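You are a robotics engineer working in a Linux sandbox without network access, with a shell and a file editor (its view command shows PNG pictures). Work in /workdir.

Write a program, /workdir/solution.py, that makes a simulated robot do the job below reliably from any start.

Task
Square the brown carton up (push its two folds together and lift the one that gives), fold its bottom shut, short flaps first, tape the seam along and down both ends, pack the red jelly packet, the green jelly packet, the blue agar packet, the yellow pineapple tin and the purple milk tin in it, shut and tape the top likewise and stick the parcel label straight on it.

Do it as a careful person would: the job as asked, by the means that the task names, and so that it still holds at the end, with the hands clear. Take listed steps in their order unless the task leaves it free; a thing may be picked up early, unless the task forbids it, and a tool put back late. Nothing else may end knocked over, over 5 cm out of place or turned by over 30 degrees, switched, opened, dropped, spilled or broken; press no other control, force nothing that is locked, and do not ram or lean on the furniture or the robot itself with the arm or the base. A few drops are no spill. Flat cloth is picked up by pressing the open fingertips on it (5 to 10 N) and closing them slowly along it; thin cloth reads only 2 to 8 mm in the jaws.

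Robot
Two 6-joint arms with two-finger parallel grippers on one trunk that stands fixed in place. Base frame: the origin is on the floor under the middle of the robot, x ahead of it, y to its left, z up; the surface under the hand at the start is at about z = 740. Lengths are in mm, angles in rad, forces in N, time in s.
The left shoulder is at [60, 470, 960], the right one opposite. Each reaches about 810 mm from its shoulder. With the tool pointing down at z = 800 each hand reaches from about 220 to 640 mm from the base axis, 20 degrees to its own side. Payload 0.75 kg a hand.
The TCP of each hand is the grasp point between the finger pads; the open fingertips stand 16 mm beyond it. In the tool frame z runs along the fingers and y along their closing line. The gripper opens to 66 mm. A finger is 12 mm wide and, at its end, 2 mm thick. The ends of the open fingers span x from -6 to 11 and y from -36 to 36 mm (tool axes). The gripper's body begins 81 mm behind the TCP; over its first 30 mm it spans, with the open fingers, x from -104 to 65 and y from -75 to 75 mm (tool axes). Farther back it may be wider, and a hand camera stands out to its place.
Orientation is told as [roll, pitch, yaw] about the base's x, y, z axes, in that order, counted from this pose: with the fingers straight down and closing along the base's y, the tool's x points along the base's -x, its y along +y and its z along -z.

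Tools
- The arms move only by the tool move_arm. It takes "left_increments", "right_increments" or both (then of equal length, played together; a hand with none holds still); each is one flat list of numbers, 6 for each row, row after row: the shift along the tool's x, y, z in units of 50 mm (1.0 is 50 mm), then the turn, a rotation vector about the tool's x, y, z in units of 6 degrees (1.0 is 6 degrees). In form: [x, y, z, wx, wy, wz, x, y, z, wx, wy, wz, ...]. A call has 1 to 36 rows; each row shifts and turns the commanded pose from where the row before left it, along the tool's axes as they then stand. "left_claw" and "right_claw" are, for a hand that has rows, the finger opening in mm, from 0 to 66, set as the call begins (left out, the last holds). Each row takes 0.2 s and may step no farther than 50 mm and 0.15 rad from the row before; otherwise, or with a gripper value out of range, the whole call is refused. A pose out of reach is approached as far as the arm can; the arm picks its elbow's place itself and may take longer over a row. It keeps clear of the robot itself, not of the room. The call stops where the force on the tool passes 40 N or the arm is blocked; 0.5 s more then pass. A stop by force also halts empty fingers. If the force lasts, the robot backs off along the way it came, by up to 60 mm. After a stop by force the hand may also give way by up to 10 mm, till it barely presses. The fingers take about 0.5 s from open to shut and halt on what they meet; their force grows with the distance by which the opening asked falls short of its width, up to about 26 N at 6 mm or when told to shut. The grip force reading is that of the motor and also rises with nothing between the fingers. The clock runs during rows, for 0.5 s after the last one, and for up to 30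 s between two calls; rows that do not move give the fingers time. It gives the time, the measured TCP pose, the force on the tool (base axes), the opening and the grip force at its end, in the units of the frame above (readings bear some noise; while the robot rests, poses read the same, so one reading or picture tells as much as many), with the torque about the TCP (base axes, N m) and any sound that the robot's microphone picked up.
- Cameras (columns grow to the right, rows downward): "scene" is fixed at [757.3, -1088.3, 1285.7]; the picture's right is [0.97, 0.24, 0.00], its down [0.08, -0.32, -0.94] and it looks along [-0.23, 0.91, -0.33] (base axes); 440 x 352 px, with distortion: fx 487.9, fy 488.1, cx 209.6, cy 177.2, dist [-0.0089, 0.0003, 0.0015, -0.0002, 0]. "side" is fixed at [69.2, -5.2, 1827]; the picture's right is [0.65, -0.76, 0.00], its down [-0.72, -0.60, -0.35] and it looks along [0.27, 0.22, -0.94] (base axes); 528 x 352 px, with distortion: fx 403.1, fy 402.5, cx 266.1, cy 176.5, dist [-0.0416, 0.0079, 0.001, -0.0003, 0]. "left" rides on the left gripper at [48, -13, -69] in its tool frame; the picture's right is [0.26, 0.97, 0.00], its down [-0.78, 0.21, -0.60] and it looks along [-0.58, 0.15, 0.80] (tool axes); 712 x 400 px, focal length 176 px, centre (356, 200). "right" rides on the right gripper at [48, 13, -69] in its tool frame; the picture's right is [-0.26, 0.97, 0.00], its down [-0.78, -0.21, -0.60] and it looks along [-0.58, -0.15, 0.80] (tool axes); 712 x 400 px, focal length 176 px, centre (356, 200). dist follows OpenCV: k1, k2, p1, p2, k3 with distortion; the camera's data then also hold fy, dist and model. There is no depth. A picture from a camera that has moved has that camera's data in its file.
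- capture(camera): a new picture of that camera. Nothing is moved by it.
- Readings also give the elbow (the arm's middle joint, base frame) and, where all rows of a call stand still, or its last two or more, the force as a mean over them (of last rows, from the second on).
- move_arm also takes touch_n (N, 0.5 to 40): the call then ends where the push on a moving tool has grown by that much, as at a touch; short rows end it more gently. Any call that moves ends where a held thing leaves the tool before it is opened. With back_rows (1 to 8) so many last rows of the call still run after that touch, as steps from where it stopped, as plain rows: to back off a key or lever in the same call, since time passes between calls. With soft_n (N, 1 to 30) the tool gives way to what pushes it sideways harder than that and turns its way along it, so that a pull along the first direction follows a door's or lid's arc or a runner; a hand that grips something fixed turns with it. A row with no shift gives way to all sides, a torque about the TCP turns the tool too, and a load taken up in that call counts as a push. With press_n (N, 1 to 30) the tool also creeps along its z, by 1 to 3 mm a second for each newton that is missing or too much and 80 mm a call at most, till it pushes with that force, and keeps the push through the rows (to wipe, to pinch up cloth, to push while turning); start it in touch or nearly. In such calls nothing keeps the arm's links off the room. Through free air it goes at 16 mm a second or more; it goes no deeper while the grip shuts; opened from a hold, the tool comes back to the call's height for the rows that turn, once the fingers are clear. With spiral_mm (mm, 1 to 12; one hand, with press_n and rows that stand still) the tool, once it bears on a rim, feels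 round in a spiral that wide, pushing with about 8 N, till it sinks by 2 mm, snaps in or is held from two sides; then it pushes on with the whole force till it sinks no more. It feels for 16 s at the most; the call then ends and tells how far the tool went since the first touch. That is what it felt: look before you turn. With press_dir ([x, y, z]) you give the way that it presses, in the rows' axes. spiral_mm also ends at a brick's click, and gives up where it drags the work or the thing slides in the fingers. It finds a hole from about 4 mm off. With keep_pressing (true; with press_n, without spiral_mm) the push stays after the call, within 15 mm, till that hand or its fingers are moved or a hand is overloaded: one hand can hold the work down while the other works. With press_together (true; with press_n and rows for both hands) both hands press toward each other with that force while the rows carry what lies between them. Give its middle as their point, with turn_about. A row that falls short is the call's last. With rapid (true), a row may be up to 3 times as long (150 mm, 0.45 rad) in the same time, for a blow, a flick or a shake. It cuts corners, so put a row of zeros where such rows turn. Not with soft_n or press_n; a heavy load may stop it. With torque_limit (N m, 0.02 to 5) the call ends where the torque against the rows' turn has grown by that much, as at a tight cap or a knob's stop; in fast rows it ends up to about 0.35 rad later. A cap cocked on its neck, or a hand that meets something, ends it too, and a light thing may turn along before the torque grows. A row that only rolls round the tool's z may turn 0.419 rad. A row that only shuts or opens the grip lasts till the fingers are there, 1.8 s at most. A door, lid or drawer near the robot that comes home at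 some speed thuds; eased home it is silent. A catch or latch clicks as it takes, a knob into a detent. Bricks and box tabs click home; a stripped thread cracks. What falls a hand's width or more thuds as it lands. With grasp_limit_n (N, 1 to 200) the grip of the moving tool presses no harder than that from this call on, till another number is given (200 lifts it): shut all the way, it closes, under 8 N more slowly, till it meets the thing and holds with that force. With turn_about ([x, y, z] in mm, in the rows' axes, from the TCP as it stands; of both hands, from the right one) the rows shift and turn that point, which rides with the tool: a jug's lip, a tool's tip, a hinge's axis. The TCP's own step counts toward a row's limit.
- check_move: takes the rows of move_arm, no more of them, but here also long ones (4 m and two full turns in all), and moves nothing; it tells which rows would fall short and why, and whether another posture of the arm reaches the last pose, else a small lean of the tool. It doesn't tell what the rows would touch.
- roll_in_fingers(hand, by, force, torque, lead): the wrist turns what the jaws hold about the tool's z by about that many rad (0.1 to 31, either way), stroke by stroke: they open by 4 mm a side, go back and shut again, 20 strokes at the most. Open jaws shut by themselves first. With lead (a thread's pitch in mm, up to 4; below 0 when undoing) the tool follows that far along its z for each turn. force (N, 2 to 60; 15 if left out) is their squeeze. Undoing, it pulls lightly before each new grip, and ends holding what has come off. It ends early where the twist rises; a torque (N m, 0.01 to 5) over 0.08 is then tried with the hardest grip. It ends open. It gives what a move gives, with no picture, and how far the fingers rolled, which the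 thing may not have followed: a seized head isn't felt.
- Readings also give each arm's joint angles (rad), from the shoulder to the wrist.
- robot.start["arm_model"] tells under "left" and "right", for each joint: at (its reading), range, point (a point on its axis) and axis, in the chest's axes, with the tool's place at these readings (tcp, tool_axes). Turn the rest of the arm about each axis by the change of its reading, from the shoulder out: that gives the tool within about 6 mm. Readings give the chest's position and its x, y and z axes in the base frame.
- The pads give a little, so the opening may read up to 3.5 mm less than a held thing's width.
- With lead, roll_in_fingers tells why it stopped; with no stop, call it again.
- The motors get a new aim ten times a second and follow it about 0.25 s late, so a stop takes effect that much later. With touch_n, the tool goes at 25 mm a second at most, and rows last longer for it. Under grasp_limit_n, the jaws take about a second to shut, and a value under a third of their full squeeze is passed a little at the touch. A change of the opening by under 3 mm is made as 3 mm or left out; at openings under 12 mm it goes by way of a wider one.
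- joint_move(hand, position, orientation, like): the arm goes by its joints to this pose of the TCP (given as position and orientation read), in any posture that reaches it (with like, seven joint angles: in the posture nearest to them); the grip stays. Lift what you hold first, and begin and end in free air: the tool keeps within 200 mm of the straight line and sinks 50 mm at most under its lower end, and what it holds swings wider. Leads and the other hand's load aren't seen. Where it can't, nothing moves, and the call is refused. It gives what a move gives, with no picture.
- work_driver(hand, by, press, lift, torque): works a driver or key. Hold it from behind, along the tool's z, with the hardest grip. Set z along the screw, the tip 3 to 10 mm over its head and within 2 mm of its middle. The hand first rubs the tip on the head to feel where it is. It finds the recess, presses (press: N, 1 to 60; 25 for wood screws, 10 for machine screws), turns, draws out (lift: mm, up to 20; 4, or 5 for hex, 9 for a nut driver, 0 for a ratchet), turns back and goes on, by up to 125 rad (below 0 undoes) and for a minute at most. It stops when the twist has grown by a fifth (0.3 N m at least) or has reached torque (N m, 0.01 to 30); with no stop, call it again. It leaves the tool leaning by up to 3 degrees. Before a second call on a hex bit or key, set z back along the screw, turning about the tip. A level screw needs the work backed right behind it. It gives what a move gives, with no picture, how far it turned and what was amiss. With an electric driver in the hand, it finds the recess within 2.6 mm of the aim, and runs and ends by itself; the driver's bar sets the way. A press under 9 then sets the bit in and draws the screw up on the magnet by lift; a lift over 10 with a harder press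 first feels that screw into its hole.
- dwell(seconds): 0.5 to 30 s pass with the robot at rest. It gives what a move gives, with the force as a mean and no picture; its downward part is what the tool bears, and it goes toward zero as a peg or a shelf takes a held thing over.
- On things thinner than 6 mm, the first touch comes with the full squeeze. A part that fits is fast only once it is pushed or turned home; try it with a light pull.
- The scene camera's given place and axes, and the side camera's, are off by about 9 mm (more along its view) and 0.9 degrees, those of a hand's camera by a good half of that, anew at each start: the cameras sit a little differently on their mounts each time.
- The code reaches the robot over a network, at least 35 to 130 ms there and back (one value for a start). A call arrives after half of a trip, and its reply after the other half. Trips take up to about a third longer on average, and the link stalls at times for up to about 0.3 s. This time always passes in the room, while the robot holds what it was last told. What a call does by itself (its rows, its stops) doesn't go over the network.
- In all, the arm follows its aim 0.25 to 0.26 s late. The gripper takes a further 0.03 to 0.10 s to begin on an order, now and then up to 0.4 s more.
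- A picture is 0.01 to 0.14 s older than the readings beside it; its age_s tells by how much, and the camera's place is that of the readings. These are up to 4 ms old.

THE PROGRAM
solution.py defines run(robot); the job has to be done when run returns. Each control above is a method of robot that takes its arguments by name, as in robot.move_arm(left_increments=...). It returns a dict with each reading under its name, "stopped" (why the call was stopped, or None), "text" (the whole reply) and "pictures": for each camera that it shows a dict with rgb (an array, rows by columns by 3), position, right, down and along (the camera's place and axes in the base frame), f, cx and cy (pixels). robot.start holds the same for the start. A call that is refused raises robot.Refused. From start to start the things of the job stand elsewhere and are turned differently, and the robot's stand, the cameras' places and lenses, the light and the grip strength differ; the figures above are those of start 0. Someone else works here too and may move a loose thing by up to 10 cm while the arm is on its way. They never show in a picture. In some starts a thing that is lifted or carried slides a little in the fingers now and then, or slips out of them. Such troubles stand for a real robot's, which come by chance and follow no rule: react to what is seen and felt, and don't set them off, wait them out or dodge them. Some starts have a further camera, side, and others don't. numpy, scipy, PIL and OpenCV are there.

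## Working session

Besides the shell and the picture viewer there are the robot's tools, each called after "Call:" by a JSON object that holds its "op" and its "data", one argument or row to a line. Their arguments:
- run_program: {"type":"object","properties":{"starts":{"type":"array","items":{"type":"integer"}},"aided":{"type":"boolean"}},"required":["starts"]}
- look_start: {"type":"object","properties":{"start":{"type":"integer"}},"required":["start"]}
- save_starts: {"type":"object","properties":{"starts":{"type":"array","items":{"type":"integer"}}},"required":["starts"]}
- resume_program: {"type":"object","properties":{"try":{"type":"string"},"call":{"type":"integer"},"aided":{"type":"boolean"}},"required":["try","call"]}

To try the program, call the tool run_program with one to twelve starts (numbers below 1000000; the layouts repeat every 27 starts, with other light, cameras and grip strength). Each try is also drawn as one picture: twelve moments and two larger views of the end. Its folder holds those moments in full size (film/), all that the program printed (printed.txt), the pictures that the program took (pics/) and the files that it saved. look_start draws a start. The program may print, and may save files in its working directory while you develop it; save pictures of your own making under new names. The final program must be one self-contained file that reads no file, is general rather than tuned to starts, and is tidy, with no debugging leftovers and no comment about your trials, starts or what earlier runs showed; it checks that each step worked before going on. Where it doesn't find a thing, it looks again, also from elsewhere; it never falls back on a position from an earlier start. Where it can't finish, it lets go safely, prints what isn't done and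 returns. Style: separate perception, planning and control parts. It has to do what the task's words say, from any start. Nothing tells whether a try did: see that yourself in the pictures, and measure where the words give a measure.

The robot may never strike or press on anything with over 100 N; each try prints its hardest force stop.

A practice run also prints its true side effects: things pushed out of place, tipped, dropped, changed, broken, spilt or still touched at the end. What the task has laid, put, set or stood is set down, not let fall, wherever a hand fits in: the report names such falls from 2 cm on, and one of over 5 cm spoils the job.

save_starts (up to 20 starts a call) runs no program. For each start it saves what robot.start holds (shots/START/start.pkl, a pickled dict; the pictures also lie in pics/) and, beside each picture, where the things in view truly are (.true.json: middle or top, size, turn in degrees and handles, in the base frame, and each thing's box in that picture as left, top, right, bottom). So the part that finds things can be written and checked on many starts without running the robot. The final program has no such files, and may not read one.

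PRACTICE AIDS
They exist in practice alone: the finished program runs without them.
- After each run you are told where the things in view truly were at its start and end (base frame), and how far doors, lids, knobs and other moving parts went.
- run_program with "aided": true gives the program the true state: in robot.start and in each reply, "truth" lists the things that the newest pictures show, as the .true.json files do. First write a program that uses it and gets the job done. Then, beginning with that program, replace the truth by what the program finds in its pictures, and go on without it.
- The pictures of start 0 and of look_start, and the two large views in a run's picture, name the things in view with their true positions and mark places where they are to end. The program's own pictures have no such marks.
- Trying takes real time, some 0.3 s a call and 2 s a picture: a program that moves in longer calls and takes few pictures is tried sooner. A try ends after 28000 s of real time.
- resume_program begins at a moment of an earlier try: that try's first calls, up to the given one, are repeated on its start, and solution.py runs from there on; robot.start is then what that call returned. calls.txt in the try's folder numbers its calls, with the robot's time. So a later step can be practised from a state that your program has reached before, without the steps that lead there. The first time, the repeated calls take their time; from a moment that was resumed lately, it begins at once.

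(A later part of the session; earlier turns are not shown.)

Call:
{"op": "run_program", "data": {
  "starts": [1042,1043,1044,1045,1046,1047,1048,1049,1050,1051]
}}

```text
start 1042: the program ran to its end; ended at 945 s after 396 calls; force stops 0; side effects: none; picture: runs/154_start1042/film.png
truly, at the start (base frame, mm): brown carton middle [457.0, 63.0, 742.0], turned -92.0 degrees; red jelly packet middle [325.0, 286.0, 755.0], turned -85.0 degrees; brown carton inside top [418.0, 64.0, 818.0], turned -92.0 degrees; green jelly packet middle [406.0, 285.0, 755.0], turned -99.0 degrees; blue agar packet middle [421.0, 435.0, 752.0], turned -120.0 degrees; yellow pineapple tin middle [304.0, 443.0, 758.0], turned -89.0 degrees; purple milk tin middle [347.0, -398.0, 757.0], turned -109.0 degrees; parcel label middle [537.0, 374.0, 815.0], turned -75.0 degrees; brown carton back bottom flap middle [369.0, -85.0, 751.0], turned to 0.0 degrees (shut 90.0, open 0.0); brown carton back wall middle [452.0, -87.0, 751.0], turned to 178.0 degrees (shut 90.0, open 0.0); brown carton front bottom flap middle [373.0, 65.0, 742.0], turned to 0.0 degrees (shut 90.0, open 0.0); brown carton left bottom flap middle [378.0, 95.0, 748.0], turned to 0.0 degrees (shut 90.0, open 0.0); brown carton left wall middle [458.0, 93.0, 748.0], turned to 2.0 degrees (shut 90.0, open 0.0); brown carton back top flap middle [536.0, -90.0, 751.0], turned to 0.0 degrees (shut 90.0, open 0.0); label feeder middle [562.0, 381.0, 777.0], turned -75.0 degrees; red tape gun middle [460.0, -265.0, 769.0], turned 10.0 degrees
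truly, at the end (base frame, mm): brown carton middle [454.0, 70.0, 787.0], turned -54.0 degrees; red jelly packet middle [456.0, -5.0, 762.0], turned -55.0 degrees; brown carton inside top [392.0, 25.0, 748.0], turned -54.0 degrees; green jelly packet middle [396.0, -48.0, 762.0], turned -57.0 degrees; blue agar packet middle [328.0, 56.0, 759.0], turned -51.0 degrees; yellow pineapple tin middle [386.0, 101.0, 765.0], turned -67.0 degrees; purple milk tin middle [408.0, 43.0, 762.0], turned -121.0 degrees; parcel label middle [371.0, 8.0, 835.0], turned -144.0 degrees; red tape gun middle [448.0, -268.0, 769.0], turned 10.0 degrees; label feeder middle [562.0, 381.0, 777.0], turned -75.0 degrees; brown carton left top flap middle [355.0, 80.0, 829.0], turned to 90.0 degrees (shut 90.0, open 0.0); brown carton left wall middle [331.0, 110.0, 787.0], turned to 87.5 degrees (shut 90.0, open 0.0); brown carton front top flap middle [423.0, 48.0, 833.0], turned to 90.3 degrees (shut 90.0, open 0.0); brown carton right top flap middle [432.0, -34.0, 829.0], turned to 90.0 degrees (shut 90.0, open 0.0); brown carton right wall middle [456.0, -64.0, 787.0], turned to 87.5 degrees (shut 90.0, open 0.0); brown carton left bottom flap middle [355.0, 80.0, 745.0], turned to 89.7 degrees (shut 90.0, open 0.0)
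truly, parts that move: brown carton back bottom flap turns from 90 (shut) to 0 (open) degrees: 0 at the start, -1.1 to 90.5 on the way, 90 at the end; brown carton back wall turns from 90 (shut) to 0 (open) degrees: 178 at the start, 45 to 178 on the way, 92.5 at the end; brown carton front bottom flap turns from 90 (shut) to 0 (open) degrees: 0 at the start, -1.1 to 90.6 on the way, 90 at the end; brown carton left bottom flap turns from 90 (shut) to 0 (open) degrees: 0 at the start, -0.2 to 172 on the way, 89.7 at the end; brown carton left wall turns from 90 (shut) to 0 (open) degrees: 2 at the start, 2 to 135 on the way, 87.5 at the end; brown carton back top flap turns from 90 (shut) to 0 (open) degrees: 0 at the start, -73.2 to 90.3 on the way, 90.3 at the end; brown carton left top flap turns from 90 (shut) to 0 (open) degrees: 0 at the start, -73.1 to 115.8 on the way, 90 at the end; brown carton right wall turns from 90 (shut) to 0 (open) degrees: 2 at the start, 2 to 91 on the way, 87.5 at the end
The box is packed, taped and labelled.

start 1043: the program ran to its end; ended at 880 s after 368 calls; force stops 0; side effects: none; picture: runs/154_start1043/film.png
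truly, at the start (base frame, mm): brown carton middle [448.0, 168.0, 742.0], turned -100.0 degrees; red jelly packet middle [298.0, 417.0, 755.0], turned -104.0 degrees; brown carton inside top [409.0, 175.0, 818.0], turned -100.0 degrees; green jelly packet middle [393.0, 399.0, 755.0], turned -89.0 degrees; blue agar packet middle [416.0, 523.0, 752.0], turned -105.0 degrees; yellow pineapple tin middle [336.0, 528.0, 758.0], turned -67.0 degrees; purple milk tin middle [347.0, -293.0, 757.0], turned -88.0 degrees; parcel label middle [531.0, 457.0, 815.0], turned -76.0 degrees; brown carton back bottom flap middle [341.0, 35.0, 751.0], turned to 0.0 degrees (shut 90.0, open 0.0); brown carton right bottom flap middle [340.0, 4.0, 744.0], turned to -0.0 degrees (shut 90.0, open 0.0); brown carton back wall middle [423.0, 21.0, 751.0], turned to 178.0 degrees (shut 90.0, open 0.0); brown carton right wall middle [418.0, -9.0, 744.0], turned to 2.0 degrees (shut 90.0, open 0.0); brown carton front bottom flap middle [366.0, 182.0, 742.0], turned to 0.0 degrees (shut 90.0, open 0.0); brown carton left bottom flap middle [375.0, 212.0, 748.0], turned to 0.0 degrees (shut 90.0, open 0.0); label feeder middle [556.0, 463.0, 777.0], turned -76.0 degrees; brown carton back top flap middle [506.0, 7.0, 751.0], turned to 0.0 degrees (shut 90.0, open 0.0)
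truly, at the end (base frame, mm): red jelly packet middle [467.0, -8.0, 762.0], turned -53.0 degrees; green jelly packet middle [407.0, -57.0, 762.0], turned -53.0 degrees; blue agar packet middle [333.0, 43.0, 759.0], turned -55.0 degrees; yellow pineapple tin middle [384.0, 89.0, 765.0], turned -40.0 degrees; purple milk tin middle [414.0, 32.0, 760.0], turned -95.0 degrees; parcel label middle [379.0, -4.0, 835.0], turned -141.0 degrees; label feeder middle [556.0, 463.0, 777.0], turned -76.0 degrees; red tape gun middle [451.0, -183.0, 769.0], turned 10.0 degrees; brown carton left top flap middle [358.0, 67.0, 829.0], turned to 90.0 degrees (shut 90.0, open 0.0); brown carton left wall middle [333.0, 95.0, 787.0], turned to 87.4 degrees (shut 90.0, open 0.0); brown carton right top flap middle [441.0, -43.0, 829.0], turned to 90.0 degrees (shut 90.0, open 0.0); brown carton front top flap middle [428.0, 38.0, 833.0], turned to 90.3 degrees (shut 90.0, open 0.0); brown carton right wall middle [466.0, -72.0, 787.0], turned to 87.4 degrees (shut 90.0, open 0.0); brown carton back top flap middle [371.0, -15.0, 833.0], turned to 90.3 degrees (shut 90.0, open 0.0); brown carton back wall middle [341.0, -39.0, 787.0], turned to 92.6 degrees (shut 90.0, open 0.0)
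truly, parts that move: brown carton back bottom flap turns from 90 (shut) to 0 (open) degrees: 0 at the start, 0 to 90.6 on the way, 90 at the end; brown carton right bottom flap turns from 90 (shut) to 0 (open) degrees: -0 at the start, -0.5 to 172 on the way, 89.7 at the end; brown carton back wall turns from 90 (shut) to 0 (open) degrees: 178 at the start, 45 to 178 on the way, 92.6 at the end; brown carton right wall turns from 90 (shut) to 0 (open) degrees: 2 at the start, 2 to 135 on the way, 87.4 at the end; brown carton front bottom flap turns from 90 (shut) to 0 (open) degrees: 0 at the start, 0 to 90.6 on the way, 90 at the end; brown carton left bottom flap turns from 90 (shut) to 0 (open) degrees: 0 at the start, -0.7 to 172 on the way, 89.7 at the end; brown carton back top flap turns from 90 (shut) to 0 (open) degrees: 0 at the start, -79.7 to 90.3 on the way, 90.3 at the end; brown carton left wall turns from 90 (shut) to 0 (open) degrees: 2 at the start, 2 to 135 on the way, 87.4 at the end
The box is packed, taped and labelled.

start 1044: the program ran to its end; ended at 1061 s after 480 calls; force stops 0; side effects: pc gun on the floor; picture: runs/154_start1044/film.png
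truly, at the start (base frame, mm): red jelly packet middle [362.0, 437.0, 755.0], turned -110.0 degrees; brown carton inside top [460.0, 197.0, 818.0], turned -111.0 degrees; green jelly packet middle [448.0, 411.0, 755.0], turned -86.0 degrees; blue agar packet middle [477.0, 528.0, 752.0], turned -67.0 degrees; yellow pineapple tin middle [351.0, 531.0, 758.0], turned -106.0 degrees; purple milk tin middle [423.0, -285.0, 757.0], turned -108.0 degrees; parcel label middle [577.0, 463.0, 815.0], turned -76.0 degrees; brown carton right bottom flap middle [357.0, 44.0, 744.0], turned to -0.0 degrees (shut 90.0, open 0.0); brown carton back bottom flap middle [364.0, 74.0, 751.0], turned to 0.0 degrees (shut 90.0, open 0.0); brown carton right wall middle [431.0, 15.0, 744.0], turned to 2.0 degrees (shut 90.0, open 0.0); brown carton back wall middle [442.0, 43.0, 751.0], turned to 178.0 degrees (shut 90.0, open 0.0); brown carton left bottom flap middle [433.0, 240.0, 748.0], turned to 0.0 degrees (shut 90.0, open 0.0); brown carton right top flap middle [506.0, -14.0, 744.0], turned to -0.0 degrees (shut 90.0, open 0.0); brown carton front bottom flap middle [419.0, 213.0, 742.0], turned to 0.0 degrees (shut 90.0, open 0.0); brown carton back top flap middle [521.0, 13.0, 751.0], turned to 0.0 degrees (shut 90.0, open 0.0); brown carton left wall middle [508.0, 211.0, 748.0], turned to 2.0 degrees (shut 90.0, open 0.0)
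truly, at the end (base frame, mm): brown carton middle [452.0, 68.0, 787.0], turned -52.0 degrees; red jelly packet middle [458.0, -5.0, 762.0], turned -52.0 degrees; brown carton inside top [391.0, 21.0, 748.0], turned -52.0 degrees; green jelly packet middle [397.0, -55.0, 762.0], turned -52.0 degrees; blue agar packet middle [329.0, 47.0, 759.0], turned -51.0 degrees; yellow pineapple tin middle [382.0, 93.0, 765.0], turned -82.0 degrees; purple milk tin middle [409.0, 38.0, 761.0], turned -135.0 degrees; parcel label middle [577.0, 463.0, 815.0], turned -76.0 degrees; label feeder middle [603.0, 469.0, 777.0], turned -76.0 degrees; brown carton left top flap middle [352.0, 73.0, 829.0], turned to 90.0 degrees (shut 90.0, open 0.0); brown carton left wall middle [327.0, 102.0, 787.0], turned to 87.5 degrees (shut 90.0, open 0.0); brown carton front top flap middle [422.0, 44.0, 833.0], turned to 90.3 degrees (shut 90.0, open 0.0); brown carton right top flap middle [435.0, -37.0, 829.0], turned to 90.0 degrees (shut 90.0, open 0.0); brown carton right wall middle [460.0, -66.0, 787.0], turned to 87.5 degrees (shut 90.0, open 0.0); brown carton back top flap middle [365.0, -8.0, 833.0], turned to 90.3 degrees (shut 90.0, open 0.0); brown carton left bottom flap middle [352.0, 73.0, 745.0], turned to 89.8 degrees (shut 90.0, open 0.0)
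truly, parts that move: brown carton right bottom flap turns from 90 (shut) to 0 (open) degrees: -0 at the start, -1.2 to 172 on the way, 89.8 at the end; brown carton back bottom flap turns from 90 (shut) to 0 (open) degrees: 0 at the start, 0 to 90.6 on the way, 90.1 at the end; brown carton right wall turns from 90 (shut) to 0 (open) degrees: 2 at the start, 2 to 135 on the way, 87.5 at the end; brown carton back wall turns from 90 (shut) to 0 (open) degrees: 178 at the start, 45 to 178 on the way, 92.5 at the end; brown carton left bottom flap turns from 90 (shut) to 0 (open) degrees: 0 at the start, -1.4 to 172 on the way, 89.8 at the end; brown carton right top flap turns from 90 (shut) to 0 (open) degrees: -0 at the start, -76.8 to 114 on the way, 90 at the end; brown carton front bottom flap turns from 90 (shut) to 0 (open) degrees: 0 at the start, 0 to 90.6 on the way, 90 at the end; brown carton back top flap turns from 90 (shut) to 0 (open) degrees: 0 at the start, -79.1 to 90.3 on the way, 90.3 at the end
Could not put the tape gun back: the tape gun cannot be found lying flat.
Not done: put the tape gun back; stick the label on.

start 1045: the program ran to its end; ended at 863 s after 360 calls; force stops 0; side effects: none; picture: runs/154_start1045/film.png
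truly, at the start (base frame, mm): red jelly packet middle [333.0, 326.0, 755.0], turned -85.0 degrees; brown carton inside top [412.0, 86.0, 818.0], turned -104.0 degrees; green jelly packet middle [413.0, 301.0, 755.0], turned -93.0 degrees; blue agar packet middle [392.0, 436.0, 752.0], turned -84.0 degrees; yellow pineapple tin middle [299.0, 446.0, 758.0], turned -85.0 degrees; purple milk tin middle [395.0, -381.0, 757.0], turned -87.0 degrees; parcel label middle [514.0, 364.0, 815.0], turned -79.0 degrees; brown carton back bottom flap middle [334.0, -49.0, 751.0], turned to 0.0 degrees (shut 90.0, open 0.0); brown carton right bottom flap middle [330.0, -79.0, 744.0], turned to -0.0 degrees (shut 90.0, open 0.0); label feeder middle [539.0, 369.0, 777.0], turned -79.0 degrees; brown carton back wall middle [415.0, -69.0, 751.0], turned to 178.0 degrees (shut 90.0, open 0.0); brown carton front bottom flap middle [369.0, 96.0, 742.0], turned to 0.0 degrees (shut 90.0, open 0.0); brown carton left bottom flap middle [380.0, 125.0, 748.0], turned to 0.0 degrees (shut 90.0, open 0.0); brown carton right wall middle [408.0, -99.0, 744.0], turned to 2.0 degrees (shut 90.0, open 0.0); brown carton left wall middle [458.0, 106.0, 748.0], turned to 2.0 degrees (shut 90.0, open 0.0); brown carton back top flap middle [496.0, -89.0, 751.0], turned to 0.0 degrees (shut 90.0, open 0.0)
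truly, at the end (base frame, mm): brown carton middle [463.0, 73.0, 787.0], turned -49.0 degrees; red jelly packet middle [471.0, 2.0, 762.0], turned -49.0 degrees; green jelly packet middle [421.0, -50.0, 762.0], turned 134.0 degrees; blue agar packet middle [341.0, 49.0, 759.0], turned -48.0 degrees; yellow pineapple tin middle [392.0, 98.0, 765.0], turned -56.0 degrees; purple milk tin middle [421.0, 40.0, 760.0], turned -63.0 degrees; parcel label middle [387.0, 3.0, 835.0], turned -139.0 degrees; label feeder middle [539.0, 369.0, 777.0], turned -79.0 degrees; red tape gun middle [442.0, -265.0, 769.0], turned 9.0 degrees; brown carton left top flap middle [363.0, 74.0, 829.0], turned to 90.0 degrees (shut 90.0, open 0.0); brown carton left wall middle [337.0, 101.0, 787.0], turned to 87.4 degrees (shut 90.0, open 0.0); brown carton front top flap middle [434.0, 48.0, 833.0], turned to 90.3 degrees (shut 90.0, open 0.0); brown carton right top flap middle [451.0, -33.0, 829.0], turned to 90.0 degrees (shut 90.0, open 0.0); brown carton right wall middle [477.0, -61.0, 787.0], turned to 87.4 degrees (shut 90.0, open 0.0); brown carton back top flap middle [380.0, -7.0, 833.0], turned to 90.3 degrees (shut 90.0, open 0.0); brown carton back wall middle [351.0, -32.0, 787.0], turned to 92.6 degrees (shut 90.0, open 0.0)
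truly, parts that move: brown carton back bottom flap turns from 90 (shut) to 0 (open) degrees: 0 at the start, -1.5 to 90.5 on the way, 90 at the end; brown carton right bottom flap turns from 90 (shut) to 0 (open) degrees: -0 at the start, -1 to 172 on the way, 89.7 at the end; brown carton back wall turns from 90 (shut) to 0 (open) degrees: 178 at the start, 45 to 178 on the way, 92.6 at the end; brown carton front bottom flap turns from 90 (shut) to 0 (open) degrees: 0 at the start, -1.5 to 90.5 on the way, 90 at the end; brown carton left bottom flap turns from 90 (shut) to 0 (open) degrees: 0 at the start, -2.4 to 172 on the way, 89.7 at the end; brown carton right wall turns from 90 (shut) to 0 (open) degrees: 2 at the start, 2 to 135 on the way, 87.4 at the end; brown carton left wall turns from 90 (shut) to 0 (open) degrees: 2 at the start, 2 to 135 on the way, 87.4 at the end; brown carton back top flap turns from 90 (shut) to 0 (open) degrees: 0 at the start, -78.6 to 90.3 on the way, 90.3 at the end
The box is packed, taped and labelled.

start 1046: the program ran to its end; ended at 1105 s after 512 calls; force stops 0; side effects: none; picture: runs/154_start1046/film.png
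truly, at the start (base frame, mm): brown carton middle [475.0, 131.0, 742.0], turned -102.0 degrees; red jelly packet middle [341.0, 387.0, 755.0], turned -102.0 degrees; brown carton inside top [437.0, 140.0, 818.0], turned -102.0 degrees; green jelly packet middle [415.0, 360.0, 755.0], turned -90.0 degrees; blue agar packet middle [426.0, 471.0, 752.0], turned -73.0 degrees; yellow pineapple tin middle [315.0, 492.0, 758.0], turned -105.0 degrees; purple milk tin middle [403.0, -343.0, 757.0], turned -108.0 degrees; parcel label middle [553.0, 422.0, 815.0], turned -100.0 degrees; label feeder middle [578.0, 418.0, 777.0], turned -100.0 degrees; brown carton left bottom flap middle [404.0, 178.0, 748.0], turned to 0.0 degrees (shut 90.0, open 0.0); brown carton left wall middle [482.0, 160.0, 748.0], turned to 2.0 degrees (shut 90.0, open 0.0); brown carton front bottom flap middle [393.0, 149.0, 742.0], turned to 0.0 degrees (shut 90.0, open 0.0); red tape gun middle [460.0, -215.0, 769.0], turned 10.0 degrees; brown carton left top flap middle [560.0, 143.0, 748.0], turned to 0.0 degrees (shut 90.0, open 0.0)
truly, at the end (base frame, mm): red jelly packet middle [458.0, -15.0, 762.0], turned -48.0 degrees; brown carton inside top [392.0, 8.0, 748.0], turned -51.0 degrees; green jelly packet middle [403.0, -62.0, 762.0], turned -53.0 degrees; blue agar packet middle [330.0, 37.0, 759.0], turned -51.0 degrees; yellow pineapple tin middle [380.0, 83.0, 765.0], turned -79.0 degrees; purple milk tin middle [403.0, 22.0, 762.0], turned -153.0 degrees; parcel label middle [369.0, -14.0, 835.0], turned -142.0 degrees; label feeder middle [578.0, 418.0, 777.0], turned -100.0 degrees; red tape gun middle [447.0, -215.0, 769.0], turned 10.0 degrees; brown carton right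 top flap middle [436.0, -49.0, 829.0], turned to 90.0 degrees (shut 90.0, open 0.0); brown carton left top flap middle [353.0, 60.0, 829.0], turned to 90.0 degrees (shut 90.0, open 0.0); brown carton right wall middle [461.0, -78.0, 787.0], turned to 87.4 degrees (shut 90.0, open 0.0); brown carton left wall middle [328.0, 89.0, 787.0], turned to 87.4 degrees (shut 90.0, open 0.0); brown carton front top flap middle [423.0, 32.0, 833.0], turned to 90.3 degrees (shut 90.0, open 0.0); brown carton back top flap middle [366.0, -21.0, 833.0], turned to 90.3 degrees (shut 90.0, open 0.0); brown carton back wall middle [336.0, -45.0, 787.0], turned to 92.6 degrees (shut 90.0, open 0.0)
truly, parts that move: brown carton left bottom flap turns from 90 (shut) to 0 (open) degrees: 0 at the start, -0.8 to 172 on the way, 89.7 at the end; brown carton left wall turns from 90 (shut) to 0 (open) degrees: 2 at the start, 2 to 135 on the way, 87.4 at the end; brown carton front bottom flap turns from 90 (shut) to 0 (open) degrees: 0 at the start, -1.4 to 90.6 on the way, 90 at the end; brown carton left top flap turns from 90 (shut) to 0 (open) degrees: 0 at the start, -73.9 to 116.5 on the way, 90 at the end; brown carton front top flap turns from 90 (shut) to 0 (open) degrees: 0 at the start, -71.9 to 90.6 on the way, 90.3 at the end; brown carton back bottom flap turns from 90 (shut) to 0 (open) degrees: 0 at the start, -1.5 to 90.5 on the way, 90 at the end; brown carton right wall turns from 90 (shut) to 0 (open) degrees: 2 at the start, 2 to 135 on the way, 87.4 at the end; brown carton back top flap turns from 90 (shut) to 0 (open) degrees: 0 at the start, -82.6 to 90.3 on the way, 90.3 at the end
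The box is packed, taped and labelled.

start 1047: the program ran to its end; ended at 971 s after 421 calls; force stops 0; side effects: none; picture: runs/154_start1047/film.png
truly, at the start (base frame, mm): brown carton middle [444.0, 29.0, 742.0], turned -118.0 degrees; red jelly packet middle [339.0, 282.0, 755.0], turned -77.0 degrees; brown carton inside top [409.0, 47.0, 818.0], turned -118.0 degrees; green jelly packet middle [414.0, 330.0, 755.0], turned -87.0 degrees; blue agar packet middle [436.0, 435.0, 752.0], turned -93.0 degrees; yellow pineapple tin middle [335.0, 407.0, 758.0], turned -94.0 degrees; purple milk tin middle [362.0, -395.0, 757.0], turned -99.0 degrees; parcel label middle [536.0, 391.0, 815.0], turned -107.0 degrees; label feeder middle [561.0, 383.0, 777.0], turned -107.0 degrees; brown carton back bottom flap middle [299.0, -64.0, 751.0], turned to 0.0 degrees (shut 90.0, open 0.0); brown carton right bottom flap middle [289.0, -92.0, 744.0], turned to -0.0 degrees (shut 90.0, open 0.0); brown carton back wall middle [373.0, -103.0, 751.0], turned to 178.0 degrees (shut 90.0, open 0.0); brown carton front bottom flap middle [370.0, 68.0, 742.0], turned to 0.0 degrees (shut 90.0, open 0.0); brown carton left bottom flap middle [388.0, 93.0, 748.0], turned to 0.0 degrees (shut 90.0, open 0.0); brown carton left wall middle [458.0, 55.0, 748.0], turned to 2.0 degrees (shut 90.0, open 0.0); brown carton back top flap middle [447.0, -143.0, 751.0], turned to 0.0 degrees (shut 90.0, open 0.0)
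truly, at the end (base frame, mm): brown carton middle [464.0, 67.0, 787.0], turned -51.0 degrees; red jelly packet middle [470.0, -6.0, 762.0], turned -51.0 degrees; brown carton inside top [404.0, 18.0, 748.0], turned -51.0 degrees; green jelly packet middle [411.0, -54.0, 762.0], turned -51.0 degrees; blue agar packet middle [339.0, 45.0, 759.0], turned -50.0 degrees; yellow pineapple tin middle [395.0, 94.0, 765.0], turned -66.0 degrees; purple milk tin middle [420.0, 35.0, 760.0], turned -79.0 degrees; parcel label middle [384.0, -1.0, 835.0], turned -140.0 degrees; label feeder middle [561.0, 383.0, 777.0], turned -107.0 degrees; red tape gun middle [444.0, -267.0, 769.0], turned 10.0 degrees; brown carton left top flap middle [364.0, 70.0, 829.0], turned to 90.0 degrees (shut 90.0, open 0.0); brown carton left wall middle [338.0, 98.0, 787.0], turned to 87.5 degrees (shut 90.0, open 0.0); brown carton front top flap middle [434.0, 43.0, 833.0], turned to 90.3 degrees (shut 90.0, open 0.0); brown carton right top flap middle [449.0, -38.0, 829.0], turned to 90.0 degrees (shut 90.0, open 0.0); brown carton right wall middle [474.0, -67.0, 787.0], turned to 87.5 degrees (shut 90.0, open 0.0); brown carton back top flap middle [379.0, -11.0, 833.0], turned to 90.3 degrees (shut 90.0, open 0.0)
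truly, parts that move: brown carton back bottom flap turns from 90 (shut) to 0 (open) degrees: 0 at the start, 0 to 90.5 on the way, 90 at the end; brown carton right bottom flap turns from 90 (shut) to 0 (open) degrees: -0 at the start, -1.3 to 172 on the way, 89.7 at the end; brown carton back wall turns from 90 (shut) to 0 (open) degrees: 178 at the start, 45 to 178 on the way, 92.5 at the end; brown carton front bottom flap turns from 90 (shut) to 0 (open) degrees: 0 at the start, 0 to 90.6 on the way, 90.1 at the end; brown carton left bottom flap turns from 90 (shut) to 0 (open) degrees: 0 at the start, -0.5 to 172 on the way, 89.7 at the end; brown carton left wall turns from 90 (shut) to 0 (open) degrees: 2 at the start, 2 to 135 on the way, 87.5 at the end; brown carton back top flap turns from 90 (shut) to 0 (open) degrees: 0 at the start, -84.4 to 90.3 on the way, 90.3 at the end; brown carton left top flap turns from 90 (shut) to 0 (open) degrees: 0 at the start, -74.2 to 117.4 on the way, 90 at the end
The box is packed, taped and labelled.

start 1048: the program ran to its end; ended at 869 s after 361 calls; force stops 0; side effects: none; picture: runs/154_start1048/film.png
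truly, at the start (base frame, mm): brown carton middle [471.0, -35.0, 742.0], turned -89.0 degrees; red jelly packet middle [324.0, 194.0, 755.0], turned -108.0 degrees; brown carton inside top [431.0, -35.0, 818.0], turned -89.0 degrees; green jelly packet middle [403.0, 228.0, 755.0], turned -87.0 degrees; blue agar packet middle [424.0, 354.0, 752.0], turned -99.0 degrees; yellow pineapple tin middle [310.0, 335.0, 758.0], turned -73.0 degrees; purple milk tin middle [398.0, -493.0, 757.0], turned -91.0 degrees; parcel label middle [568.0, 245.0, 815.0], turned -77.0 degrees; brown carton back bottom flap middle [389.0, -186.0, 751.0], turned to 0.0 degrees (shut 90.0, open 0.0); brown carton front bottom flap middle [387.0, -36.0, 742.0], turned to 0.0 degrees (shut 90.0, open 0.0); brown carton left bottom flap middle [390.0, -6.0, 748.0], turned to 0.0 degrees (shut 90.0, open 0.0); brown carton back wall middle [473.0, -185.0, 751.0], turned to 178.0 degrees (shut 90.0, open 0.0); brown carton left wall middle [470.0, -5.0, 748.0], turned to 2.0 degrees (shut 90.0, open 0.0); brown carton back top flap middle [557.0, -183.0, 751.0], turned to 0.0 degrees (shut 90.0, open 0.0); brown carton front top flap middle [554.0, -34.0, 742.0], turned to 0.0 degrees (shut 90.0, open 0.0); brown carton left top flap middle [550.0, -4.0, 748.0], turned to 0.0 degrees (shut 90.0, open 0.0)
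truly, at the end (base frame, mm): brown carton middle [461.0, 79.0, 787.0], turned -50.0 degrees; red jelly packet middle [468.0, 5.0, 762.0], turned -54.0 degrees; brown carton inside top [402.0, 30.0, 748.0], turned -50.0 degrees; green jelly packet middle [415.0, -43.0, 762.0], turned -49.0 degrees; blue agar packet middle [338.0, 57.0, 759.0], turned -49.0 degrees; yellow pineapple tin middle [389.0, 103.0, 765.0], turned -44.0 degrees; purple milk tin middle [418.0, 49.0, 760.0], turned -78.0 degrees; parcel label middle [386.0, 10.0, 835.0], turned -139.0 degrees; red tape gun middle [442.0, -369.0, 769.0], turned 8.0 degrees; label feeder middle [594.0, 250.0, 777.0], turned -77.0 degrees; brown carton left top flap middle [361.0, 81.0, 829.0], turned to 90.0 degrees (shut 90.0, open 0.0); brown carton left wall middle [335.0, 109.0, 787.0], turned to 87.4 degrees (shut 90.0, open 0.0); brown carton front top flap middle [432.0, 55.0, 833.0], turned to 90.3 degrees (shut 90.0, open 0.0); brown carton right top flap middle [447.0, -26.0, 829.0], turned to 90.0 degrees (shut 90.0, open 0.0); brown carton right wall middle [473.0, -54.0, 787.0], turned to 87.4 degrees (shut 90.0, open 0.0); brown carton left bottom flap middle [361.0, 81.0, 745.0], turned to 89.7 degrees (shut 90.0, open 0.0)
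truly, parts that move: brown carton back bottom flap turns from 90 (shut) to 0 (open) degrees: 0 at the start, 0 to 90.6 on the way, 90 at the end; brown carton front bottom flap turns from 90 (shut) to 0 (open) degrees: 0 at the start, 0 to 90.6 on the way, 90.1 at the end; brown carton left bottom flap turns from 90 (shut) to 0 (open) degrees: 0 at the start, -1.6 to 172 on the way, 89.7 at the end; brown carton back wall turns from 90 (shut) to 0 (open) degrees: 178 at the start, 45 to 178 on the way, 92.6 at the end; brown carton left wall turns from 90 (shut) to 0 (open) degrees: 2 at the start, 2 to 135 on the way, 87.4 at the end; brown carton back top flap turns from 90 (shut) to 0 (open) degrees: 0 at the start, -79 to 90.3 on the way, 90.3 at the end; brown carton front top flap turns from 90 (shut) to 0 (open) degrees: 0 at the start, -72.3 to 90.6 on the way, 90.3 at the end; brown carton left top flap turns from 90 (shut) to 0 (open) degrees: 0 at the start, -73.7 to 115.9 on the way, 90 at the end
The box is packed, taped and labelled.

start 1049: the program ran to its end; ended at 970 s after 413 calls; force stops 0; side effects: none; picture: runs/154_start1049/film.png
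truly, at the start (base frame, mm): brown carton middle [428.0, 70.0, 742.0], turned -86.0 degrees; red jelly packet middle [303.0, 331.0, 755.0], turned -79.0 degrees; brown carton inside top [388.0, 67.0, 818.0], turned -86.0 degrees; green jelly packet middle [401.0, 318.0, 755.0], turned -86.0 degrees; blue agar packet middle [438.0, 423.0, 752.0], turned -76.0 degrees; yellow pineapple tin middle [339.0, 431.0, 758.0], turned -76.0 degrees; purple milk tin middle [405.0, -395.0, 757.0], turned -80.0 degrees; parcel label middle [567.0, 344.0, 815.0], turned -89.0 degrees; brown carton back bottom flap middle [354.0, -86.0, 751.0], turned to 0.0 degrees (shut 90.0, open 0.0); brown carton back wall middle [438.0, -80.0, 751.0], turned to 178.0 degrees (shut 90.0, open 0.0); brown carton front bottom flap middle [344.0, 64.0, 742.0], turned to 0.0 degrees (shut 90.0, open 0.0); brown carton left bottom flap middle [346.0, 94.0, 748.0], turned to 0.0 degrees (shut 90.0, open 0.0); brown carton left wall middle [425.0, 100.0, 748.0], turned to 2.0 degrees (shut 90.0, open 0.0); brown carton back top flap middle [522.0, -74.0, 751.0], turned to 0.0 degrees (shut 90.0, open 0.0); label feeder middle [593.0, 345.0, 777.0], turned -89.0 degrees; brown carton front top flap middle [511.0, 75.0, 742.0], turned to 0.0 degrees (shut 90.0, open 0.0)
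truly, at the end (base frame, mm): brown carton middle [344.0, -55.0, 861.0], turned -47.0 degrees; red jelly packet middle [303.0, 331.0, 755.0], turned -79.0 degrees; brown carton inside top [400.0, -3.0, 901.0], turned -47.0 degrees; green jelly packet middle [401.0, 318.0, 755.0], turned -86.0 degrees; blue agar packet middle [438.0, 423.0, 752.0], turned -76.0 degrees; yellow pineapple tin middle [339.0, 431.0, 758.0], turned -76.0 degrees; purple milk tin middle [405.0, -395.0, 757.0], turned -80.0 degrees; parcel label middle [567.0, 344.0, 815.0], turned -89.0 degrees; red tape gun middle [493.0, -527.0, 767.0], turned -179.0 degrees; label feeder middle [593.0, 345.0, 777.0], turned -89.0 degrees; brown carton right wall middle [475.0, -82.0, 861.0], turned to 87.7 degrees (shut 90.0, open 0.0); brown carton right bottom flap middle [450.0, -54.0, 897.0], turned to 99.7 degrees (shut 90.0, open 0.0); brown carton left bottom flap middle [353.0, 45.0, 897.0], turned to 99.3 degrees (shut 90.0, open 0.0); brown carton left wall middle [328.0, 73.0, 861.0], turned to 87.7 degrees (shut 90.0, open 0.0); brown carton front bottom flap middle [371.0, -29.0, 907.0], turned to 90.6 degrees (shut 90.0, open 0.0); brown carton back bottom flap middle [432.0, 20.0, 907.0], turned to 90.6 degrees (shut 90.0, open 0.0)
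truly, parts that move: brown carton back bottom flap turns from 90 (shut) to 0 (open) degrees: 0 at the start, -1.5 to 90.6 on the way, 90.6 at the end; brown carton back wall turns from 90 (shut) to 0 (open) degrees: 178 at the start, 45 to 178 on the way, 92.3 at the end; brown carton front bottom flap turns from 90 (shut) to 0 (open) degrees: 0 at the start, -1.4 to 90.6 on the way, 90.6 at the end; brown carton left bottom flap turns from 90 (shut) to 0 (open) degrees: 0 at the start, -0.8 to 172 on the way, 99.3 at the end; brown carton left wall turns from 90 (shut) to 0 (open) degrees: 2 at the start, 2 to 135 on the way, 87.7 at the end; brown carton back top flap turns from 90 (shut) to 0 (open) degrees: 0 at the start, -1.3 to 4.9 on the way, -0.2 at the end; brown carton front top flap turns from 90 (shut) to 0 (open) degrees: 0 at the start, -0.6 to 9.8 on the way, 0.3 at the end; brown carton left top flap turns from 90 (shut) to 0 (open) degrees: 0 at the start, 0 to 0 on the way, 0 at the end
Could not tape the bottom: the tape does not hold.
Not done: tape the bottom; turn the box over; pack the goods; fold the top shut; tape the top; put the tape gun back; stick the label on.

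start 1050: the program ran to its end; ended at 868 s after 361 calls; force stops 0; side effects: none; picture: runs/154_start1050/film.png
truly, at the start (base frame, mm): brown carton middle [448.0, 79.0, 742.0], turned -119.0 degrees; red jelly packet middle [299.0, 365.0, 755.0], turned -86.0 degrees; brown carton inside top [413.0, 98.0, 818.0], turned -119.0 degrees; green jelly packet middle [410.0, 338.0, 755.0], turned -87.0 degrees; blue agar packet middle [414.0, 461.0, 752.0], turned -93.0 degrees; yellow pineapple tin middle [344.0, 492.0, 758.0], turned -87.0 degrees; purple milk tin middle [355.0, -337.0, 757.0], turned -88.0 degrees; parcel label middle [555.0, 366.0, 815.0], turned -66.0 degrees; brown carton back bottom flap middle [302.0, -12.0, 751.0], turned to 0.0 degrees (shut 90.0, open 0.0); brown carton right bottom flap middle [291.0, -41.0, 744.0], turned to -0.0 degrees (shut 90.0, open 0.0); brown carton back wall middle [376.0, -52.0, 751.0], turned to 178.0 degrees (shut 90.0, open 0.0); brown carton right wall middle [361.0, -79.0, 744.0], turned to 2.0 degrees (shut 90.0, open 0.0); brown carton front bottom flap middle [374.0, 119.0, 742.0], turned to 0.0 degrees (shut 90.0, open 0.0); brown carton left bottom flap middle [392.0, 144.0, 748.0], turned to 0.0 degrees (shut 90.0, open 0.0); brown carton back top flap middle [449.0, -93.0, 751.0], turned to 0.0 degrees (shut 90.0, open 0.0); brown carton right top flap middle [432.0, -117.0, 744.0], turned to -0.0 degrees (shut 90.0, open 0.0)
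truly, at the end (base frame, mm): red jelly packet middle [464.0, -7.0, 762.0], turned -54.0 degrees; green jelly packet middle [405.0, -57.0, 762.0], turned -53.0 degrees; blue agar packet middle [331.0, 48.0, 759.0], turned -50.0 degrees; yellow pineapple tin middle [380.0, 92.0, 765.0], turned -62.0 degrees; purple milk tin middle [412.0, 35.0, 760.0], turned -71.0 degrees; parcel label middle [375.0, -4.0, 835.0], turned -142.0 degrees; label feeder middle [579.0, 377.0, 777.0], turned -66.0 degrees; red tape gun middle [449.0, -216.0, 769.0], turned 9.0 degrees; brown carton left top flap middle [355.0, 71.0, 829.0], turned to 90.0 degrees (shut 90.0, open 0.0); brown carton left wall middle [330.0, 100.0, 787.0], turned to 87.4 degrees (shut 90.0, open 0.0); brown carton front top flap middle [424.0, 43.0, 833.0], turned to 90.3 degrees (shut 90.0, open 0.0); brown carton right top flap middle [437.0, -39.0, 829.0], turned to 90.0 degrees (shut 90.0, open 0.0); brown carton right wall middle [462.0, -68.0, 787.0], turned to 87.4 degrees (shut 90.0, open 0.0); brown carton back top flap middle [368.0, -10.0, 833.0], turned to 90.3 degrees (shut 90.0, open 0.0); brown carton left bottom flap middle [355.0, 71.0, 745.0], turned to 89.7 degrees (shut 90.0, open 0.0)
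truly, parts that move: brown carton back bottom flap turns from 90 (shut) to 0 (open) degrees: 0 at the start, 0 to 90.6 on the way, 90 at the end; brown carton right bottom flap turns from 90 (shut) to 0 (open) degrees: -0 at the start, -2.6 to 172 on the way, 89.7 at the end; brown carton back wall turns from 90 (shut) to 0 (open) degrees: 178 at the start, 45 to 178 on the way, 92.6 at the end; brown carton right wall turns from 90 (shut) to 0 (open) degrees: 2 at the start, 2 to 135 on the way, 87.4 at the end; brown carton front bottom flap turns from 90 (shut) to 0 (open) degrees: 0 at the start, 0 to 90.6 on the way, 90 at the end; brown carton left bottom flap turns from 90 (shut) to 0 (open) degrees: 0 at the start, -0.6 to 172 on the way, 89.7 at the end; brown carton back top flap turns from 90 (shut) to 0 (open) degrees: 0 at the start, -76.6 to 90.3 on the way, 90.3 at the end; brown carton right top flap turns from 90 (shut) to 0 (open) degrees: -0 at the start, -75.9 to 112.2 on the way, 90 at the end
The box is packed, taped and labelled.

start 1051: the program ran to its end; ended at 901 s after 361 calls; force stops 0; side effects: none; picture: runs/154_start1051/film.png
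truly, at the start (base frame, mm): brown carton middle [473.0, -40.0, 742.0], turned -86.0 degrees; red jelly packet middle [308.0, 233.0, 755.0], turned -90.0 degrees; brown carton inside top [434.0, -43.0, 818.0], turned -86.0 degrees; green jelly packet middle [408.0, 226.0, 755.0], turned -99.0 degrees; blue agar packet middle [388.0, 338.0, 752.0], turned -81.0 degrees; yellow pineapple tin middle [314.0, 324.0, 758.0], turned -75.0 degrees; purple milk tin middle [371.0, -487.0, 757.0], turned -74.0 degrees; parcel label middle [558.0, 215.0, 815.0], turned -97.0 degrees; brown carton front bottom flap middle [390.0, -46.0, 742.0], turned to 0.0 degrees (shut 90.0, open 0.0); brown carton back bottom flap middle [401.0, -196.0, 751.0], turned to 0.0 degrees (shut 90.0, open 0.0); brown carton left bottom flap middle [392.0, -16.0, 748.0], turned to 0.0 degrees (shut 90.0, open 0.0); brown carton right bottom flap middle [407.0, -226.0, 744.0], turned to -0.0 degrees (shut 90.0, open 0.0); brown carton back wall middle [484.0, -190.0, 751.0], turned to 178.0 degrees (shut 90.0, open 0.0); brown carton left wall middle [471.0, -10.0, 748.0], turned to 2.0 degrees (shut 90.0, open 0.0); label feeder middle [584.0, 212.0, 777.0], turned -97.0 degrees; brown carton left top flap middle [551.0, -4.0, 748.0], turned to 0.0 degrees (shut 90.0, open 0.0)
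truly, at the end (base frame, mm): brown carton middle [460.0, 72.0, 787.0], turned -50.0 degrees; red jelly packet middle [471.0, -1.0, 762.0], turned -52.0 degrees; brown carton inside top [402.0, 23.0, 748.0], turned -50.0 degrees; green jelly packet middle [413.0, -50.0, 762.0], turned -52.0 degrees; blue agar packet middle [343.0, 49.0, 759.0], turned -50.0 degrees; yellow pineapple tin middle [389.0, 94.0, 765.0], turned -46.0 degrees; purple milk tin middle [419.0, 42.0, 760.0], turned -57.0 degrees; parcel label middle [385.0, 3.0, 835.0], turned -139.0 degrees; red tape gun middle [452.0, -367.0, 769.0], turned 10.0 degrees; label feeder middle [584.0, 212.0, 777.0], turned -97.0 degrees; brown carton left top flap middle [361.0, 74.0, 829.0], turned to 90.0 degrees (shut 90.0, open 0.0); brown carton left wall middle [335.0, 102.0, 787.0], turned to 87.5 degrees (shut 90.0, open 0.0); brown carton front top flap middle [431.0, 47.0, 833.0], turned to 90.3 degrees (shut 90.0, open 0.0); brown carton right top flap middle [446.0, -34.0, 829.0], turned to 90.0 degrees (shut 90.0, open 0.0); brown carton right wall middle [472.0, -62.0, 787.0], turned to 87.5 degrees (shut 90.0, open 0.0); brown carton back top flap middle [376.0, -7.0, 833.0], turned to 90.3 degrees (shut 90.0, open 0.0)
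truly, parts that move: brown carton front bottom flap turns from 90 (shut) to 0 (open) degrees: 0 at the start, 0 to 90.6 on the way, 90.1 at the end; brown carton back bottom flap turns from 90 (shut) to 0 (open) degrees: 0 at the start, 0 to 90.5 on the way, 90 at the end; brown carton left bottom flap turns from 90 (shut) to 0 (open) degrees: 0 at the start, -0.9 to 172 on the way, 89.7 at the end; brown carton right bottom flap turns from 90 (shut) to 0 (open) degrees: -0 at the start, -1 to 172 on the way, 89.7 at the end; brown carton back wall turns from 90 (shut) to 0 (open) degrees: 178 at the start, 45 to 178 on the way, 92.5 at the end; brown carton left wall turns from 90 (shut) to 0 (open) degrees: 2 at the start, 2 to 135 on the way, 87.5 at the end; brown carton left top flap turns from 90 (shut) to 0 (open) degrees: 0 at the start, -73.7 to 117.4 on the way, 90 at the end; brown carton back top flap turns from 90 (shut) to 0 (open) degrees: 0 at the start, -80.3 to 90.3 on the way, 90.3 at the end
The box is packed, taped and labelled.
```

```bash
cd /workdir && cat > dev/calls.sh <<'E'
#!/bin/bash
cut -d' ' -f1,2,4 $1/calls.txt | sed -n $2p | sed 's/move_arm/m/; s/capture/c/; s/joint_move/J/; s/dwell/d/' | tr '\n' ';'; echo
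E
chmod +x dev/calls.sh; dev/calls.sh runs/154_start1044 305,420; ls runs/154_start1044/pics | grep png | tail -75 | tr '\n' ' '; echo; dev/calls.sh runs/154_start1049 108,413
```

```text
305 716.9 m;306 717.0 c;307 719.7 m;308 721.7 m;309 725.7 m;310 728.7 m;311 729.9 m;312 731.5 m;313 737.2 m;314 739.4 m;315 739.5 c;316 741.7 m;317 741.8 c;318 744.1 m;319 751.1 m;320 757.5 m;321 760.5 m;322 763.1 m;323 766.7 m;324 768.5 m;325 769.7 m;326 774.0 m;327 781.9 m;328 783.9 m;329 787.1 m;330 788.6 m;331 796.5 m;332 798.1 m;333 803.7 m;334 807.3 m;335 809.1 m;336 812.1 m;337 813.8 m;338 816.6 m;339 820.8 m;340 822.2 m;341 823.4 m;342 826.9 m;343 827.0 c;344 827.1 c;345 829.1 m;346 829.2 c;347 829.3 c;348 832.4 m;349 836.5 m;350 836.6 c;351 839.1 m;352 840.9 m;353 844.9 m;354 849.8 m;355 851.1 m;356 852.8 m;357 854.0 J;358 855.6 m;359 857.0 J;360 859.3 m;361 859.4 c;362 861.2 m;363 861.3 c;364 863.1 m;365 863.2 c;366 865.8 m;367 865.9 c;368 867.7 m;369 867.8 c;370 869.7 m;371 869.8 c;372 878.3 m;373 881.8 m;374 884.2 m;375 887.2 m;376 888.9 m;377 890.5 m;378 894.7 m;379 894.8 c;380 896.6 m;381 896.7 c;382 898.5 m;383 898.6 c;384 901.2 m;385 901.3 c;386 903.1 m;387 903.2 c;388 905.0 m;389 905.1 c;390 915.6 m;391 917.4 m;392 921.4 m;393 926.6 m;394 927.8 m;395 934.4 m;396 936.0 m;397 937.6 m;398 939.2 m;399 940.6 m;400 942.2 m;401 943.8 J;402 945.4 m;403 946.5 J;404 948.7 m;405 948.8 c;406 950.6 m;407 950.7 c;408 952.5 m;409 952.6 c;410 955.2 m;411 955.3 c;412 957.2 m;413 957.2 c;414 959.1 m;415 959.1 c;416 966.5 m;417 966.5 c;418 968.4 m;419 968.5 c;420 970.3 m;
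266_left.png 268_left.png 275_right.png 281_left.png 283_left.png 290_right.png 296_left.png 298_left.png 304_right.png 311_left.png 313_right.png 319_left.png 326_right.png 328_left.png 329_right.png 338_right.png 340_right.png 348_left.png 349_right.png 352_right.png 361_left.png 363_left.png 391_left.png 392_right.png 394_left.png 395_right.png 398_right.png 410_right.png 412_right.png 414_right.png 416_right.png 418_right.png 420_right.png 429_right.png 431_right.png 433_right.png 435_right.png 437_right.png 439_right.png 456_right.png 458_right.png 460_right.png 462_right.png 464_right.png 466_right.png 468_right.png 470_right.png 472_right.png 474_right.png 476_right.png 478_right.png 481_right.png 483_right.png 485_right.png 487_right.png 489_right.png 491_right.png 493_right.png 495_right.png 497_right.png 499_right.png 501_right.png 503_right.png 505_right.png 507_right.png 509_right.png 511_right.png 513_right.png 515_right.png 518_right.png 520_right.png 522_right.png 524_right.png 526_right.png 528_right.png 
108 239.4 m;109 239.5 c;110 239.7 c;111 245.6 m;112 245.7 c;113 248.5 m;114 250.5 m;115 254.9 m;116 258.0 m;117 259.2 m;118 260.8 m;119 266.2 m;120 268.2 m;121 268.4 c;122 270.4 m;123 270.5 c;124 272.6 m;125 279.6 m;126 285.5 m;127 287.9 m;128 290.5 m;129 294.1 m;130 295.9 m;131 297.1 m;132 301.4 m;133 309.2 m;134 311.2 m;135 314.2 m;136 315.7 m;137 323.5 m;138 325.3 m;139 330.8 m;140 334.4 m;141 336.2 m;142 340.4 m;143 342.2 m;144 345.2 m;145 349.5 m;146 350.9 m;147 352.1 m;148 356.3 m;149 356.4 c;150 356.5 c;151 358.5 m;152 358.6 c;153 358.7 c;154 360.6 m;155 360.7 c;156 360.8 c;157 364.8 m;158 364.9 c;159 367.6 m;160 369.6 m;161 374.6 m;162 377.6 m;163 378.8 m;164 380.5 m;165 385.7 m;166 387.9 m;167 388.0 c;168 390.1 m;169 390.2 c;170 392.3 m;171 399.3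 m;172 405.4 m;173 407.8 m;174 410.4 m;175 414.0 m;176 416.0 m;177 417.2 m;178 421.4 m;179 429.3 m;180 431.3 m;181 434.5 m;182 435.9 m;183 443.8 m;184 445.6 m;185 451.0 m;186 454.6 m;187 456.4 m;188 460.5 m;189 462.3 m;190 465.3 m;191 469.5 m;192 471.0 m;193 472.2 m;194 476.4 m;195 476.5 c;196 476.6 c;197 478.9 m;198 478.9 c;199 479.1 c;200 480.9 m;201 481.0 c;202 481.1 c;203 485.1 m;204 485.2 c;205 488.0 m;206 490.6 m;207 495.0 m;208 498.0 m;209 499.2 m;210 500.8 m;211 506.0 m;212 508.3 m;213 508.4 c;214 510.4 m;215 510.5 c;216 512.6 m;217 519.6 m;218 525.6 m;219 528.0 m;220 530.7 m;221 534.3 m;222 536.1 m;223 537.3 m;224 541.5 m;225 549.4 m;226 551.4 m;227 554.4 m;228 555.9 m;229 563.8 m;230 565.4 m;231 570.9 m;232 574.5 m;233 576.3 m;234 580.5 m;235 582.3 m;236 585.3 m;237 589.5 m;238 590.9 m;239 592.2 m;240 596.4 m;241 596.5 c;242 596.6 c;243 598.8 m;244 598.9 c;245 599.0 c;246 600.9 m;247 601.0 c;248 601.1 c;249 604.1 m;250 612.0 m;251 614.2 m;252 616.9 m;253 617.0 c;254 617.1 c;255 621.2 m;256 621.3 c;257 624.0 m;258 626.0 m;259 630.4 m;260 633.4 m;261 634.6 m;262 636.3 m;263 641.5 m;264 643.5 m;265 643.6 c;266 645.6 m;267 645.8 c;268 647.8 m;269 654.9 m;270 660.9 m;271 663.3 m;272 665.8 m;273 669.4 m;274 671.2 m;275 672.4 m;276 676.6 m;277 684.5 m;278 686.5 m;279 689.6 m;280 691.0 m;281 698.8 m;282 700.5 m;283 705.9 m;284 709.5 m;285 711.3 m;286 715.4 m;287 717.3 m;288 720.3 m;289 724.5 m;290 725.9 m;291 727.1 m;292 731.4 m;293 731.5 c;294 731.6 c;295 733.8 m;296 733.9 c;297 734.0 c;298 735.9 m;299 736.0 c;300 736.1 c;301 740.1 m;302 740.2 c;303 743.1 m;304 745.1 m;305 750.1 m;306 753.1 m;307 754.3 m;308 755.9 m;309 761.1 m;310 763.4 m;311 763.5 c;312 765.5 m;313 765.6 c;314 767.9 m;315 774.9 m;316 781.0 m;317 783.4 m;318 786.0 m;319 789.6 m;320 791.4 m;321 792.7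 m;322 796.9 m;323 804.9 m;324 807.0 m;325 810.2 m;326 811.8 m;327 819.6 m;328 821.2 m;329 826.8 m;330 830.4 m;331 832.2 m;332 836.1 m;333 838.0 m;334 841.0 m;335 845.7 m;336 847.1 m;337 848.4 m;338 852.4 m;339 852.5 c;340 852.6 c;341 854.8 m;342 854.9 c;343 855.0 c;344 856.9 m;345 857.0 c;346 857.1 c;347 860.2 m;348 868.1 m;349 871.1 m;350 873.7 m;351 873.8 c;352 873.9 c;353 878.1 m;354 878.2 c;355 880.8 m;356 882.8 m;357 887.4 m;358 890.4 m;359 891.8 m;360 893.4 m;361 894.8 J;362 897.4 m;363 898.8 J;364 901.0 m;365 901.1 c;366 902.9 m;367 903.0 c;368 904.8 m;369 904.9 c;370 907.6 m;371 907.7 c;372 909.5 m;373 909.6 c;374 911.4 m;375 911.5 c;376 919.0 m;377 919.1 c;378 921.0 m;379 921.1 c;380 922.9 m;381 923.0 c;382 925.6 m;383 925.7 c;384 927.5 m;385 927.6 c;386 929.5 m;387 929.5 c;388 936.8 m;389 936.9 c;390 938.7 m;391 938.8 c;392 940.6 m;393 940.7 c;394 943.4 m;395 943.5 c;396 945.3 m;397 945.4 c;398 947.2 m;399 947.3 c;400 957.5 m;401 957.6 c;402 957.7 c;403 959.7 m;404 959.8 c;405 959.9 c;406 961.8 m;407 961.9 c;408 962.0 c;409 963.4 m;410 965.0 m;411 966.7 J;412 968.3 m;413 969.8 J;
```

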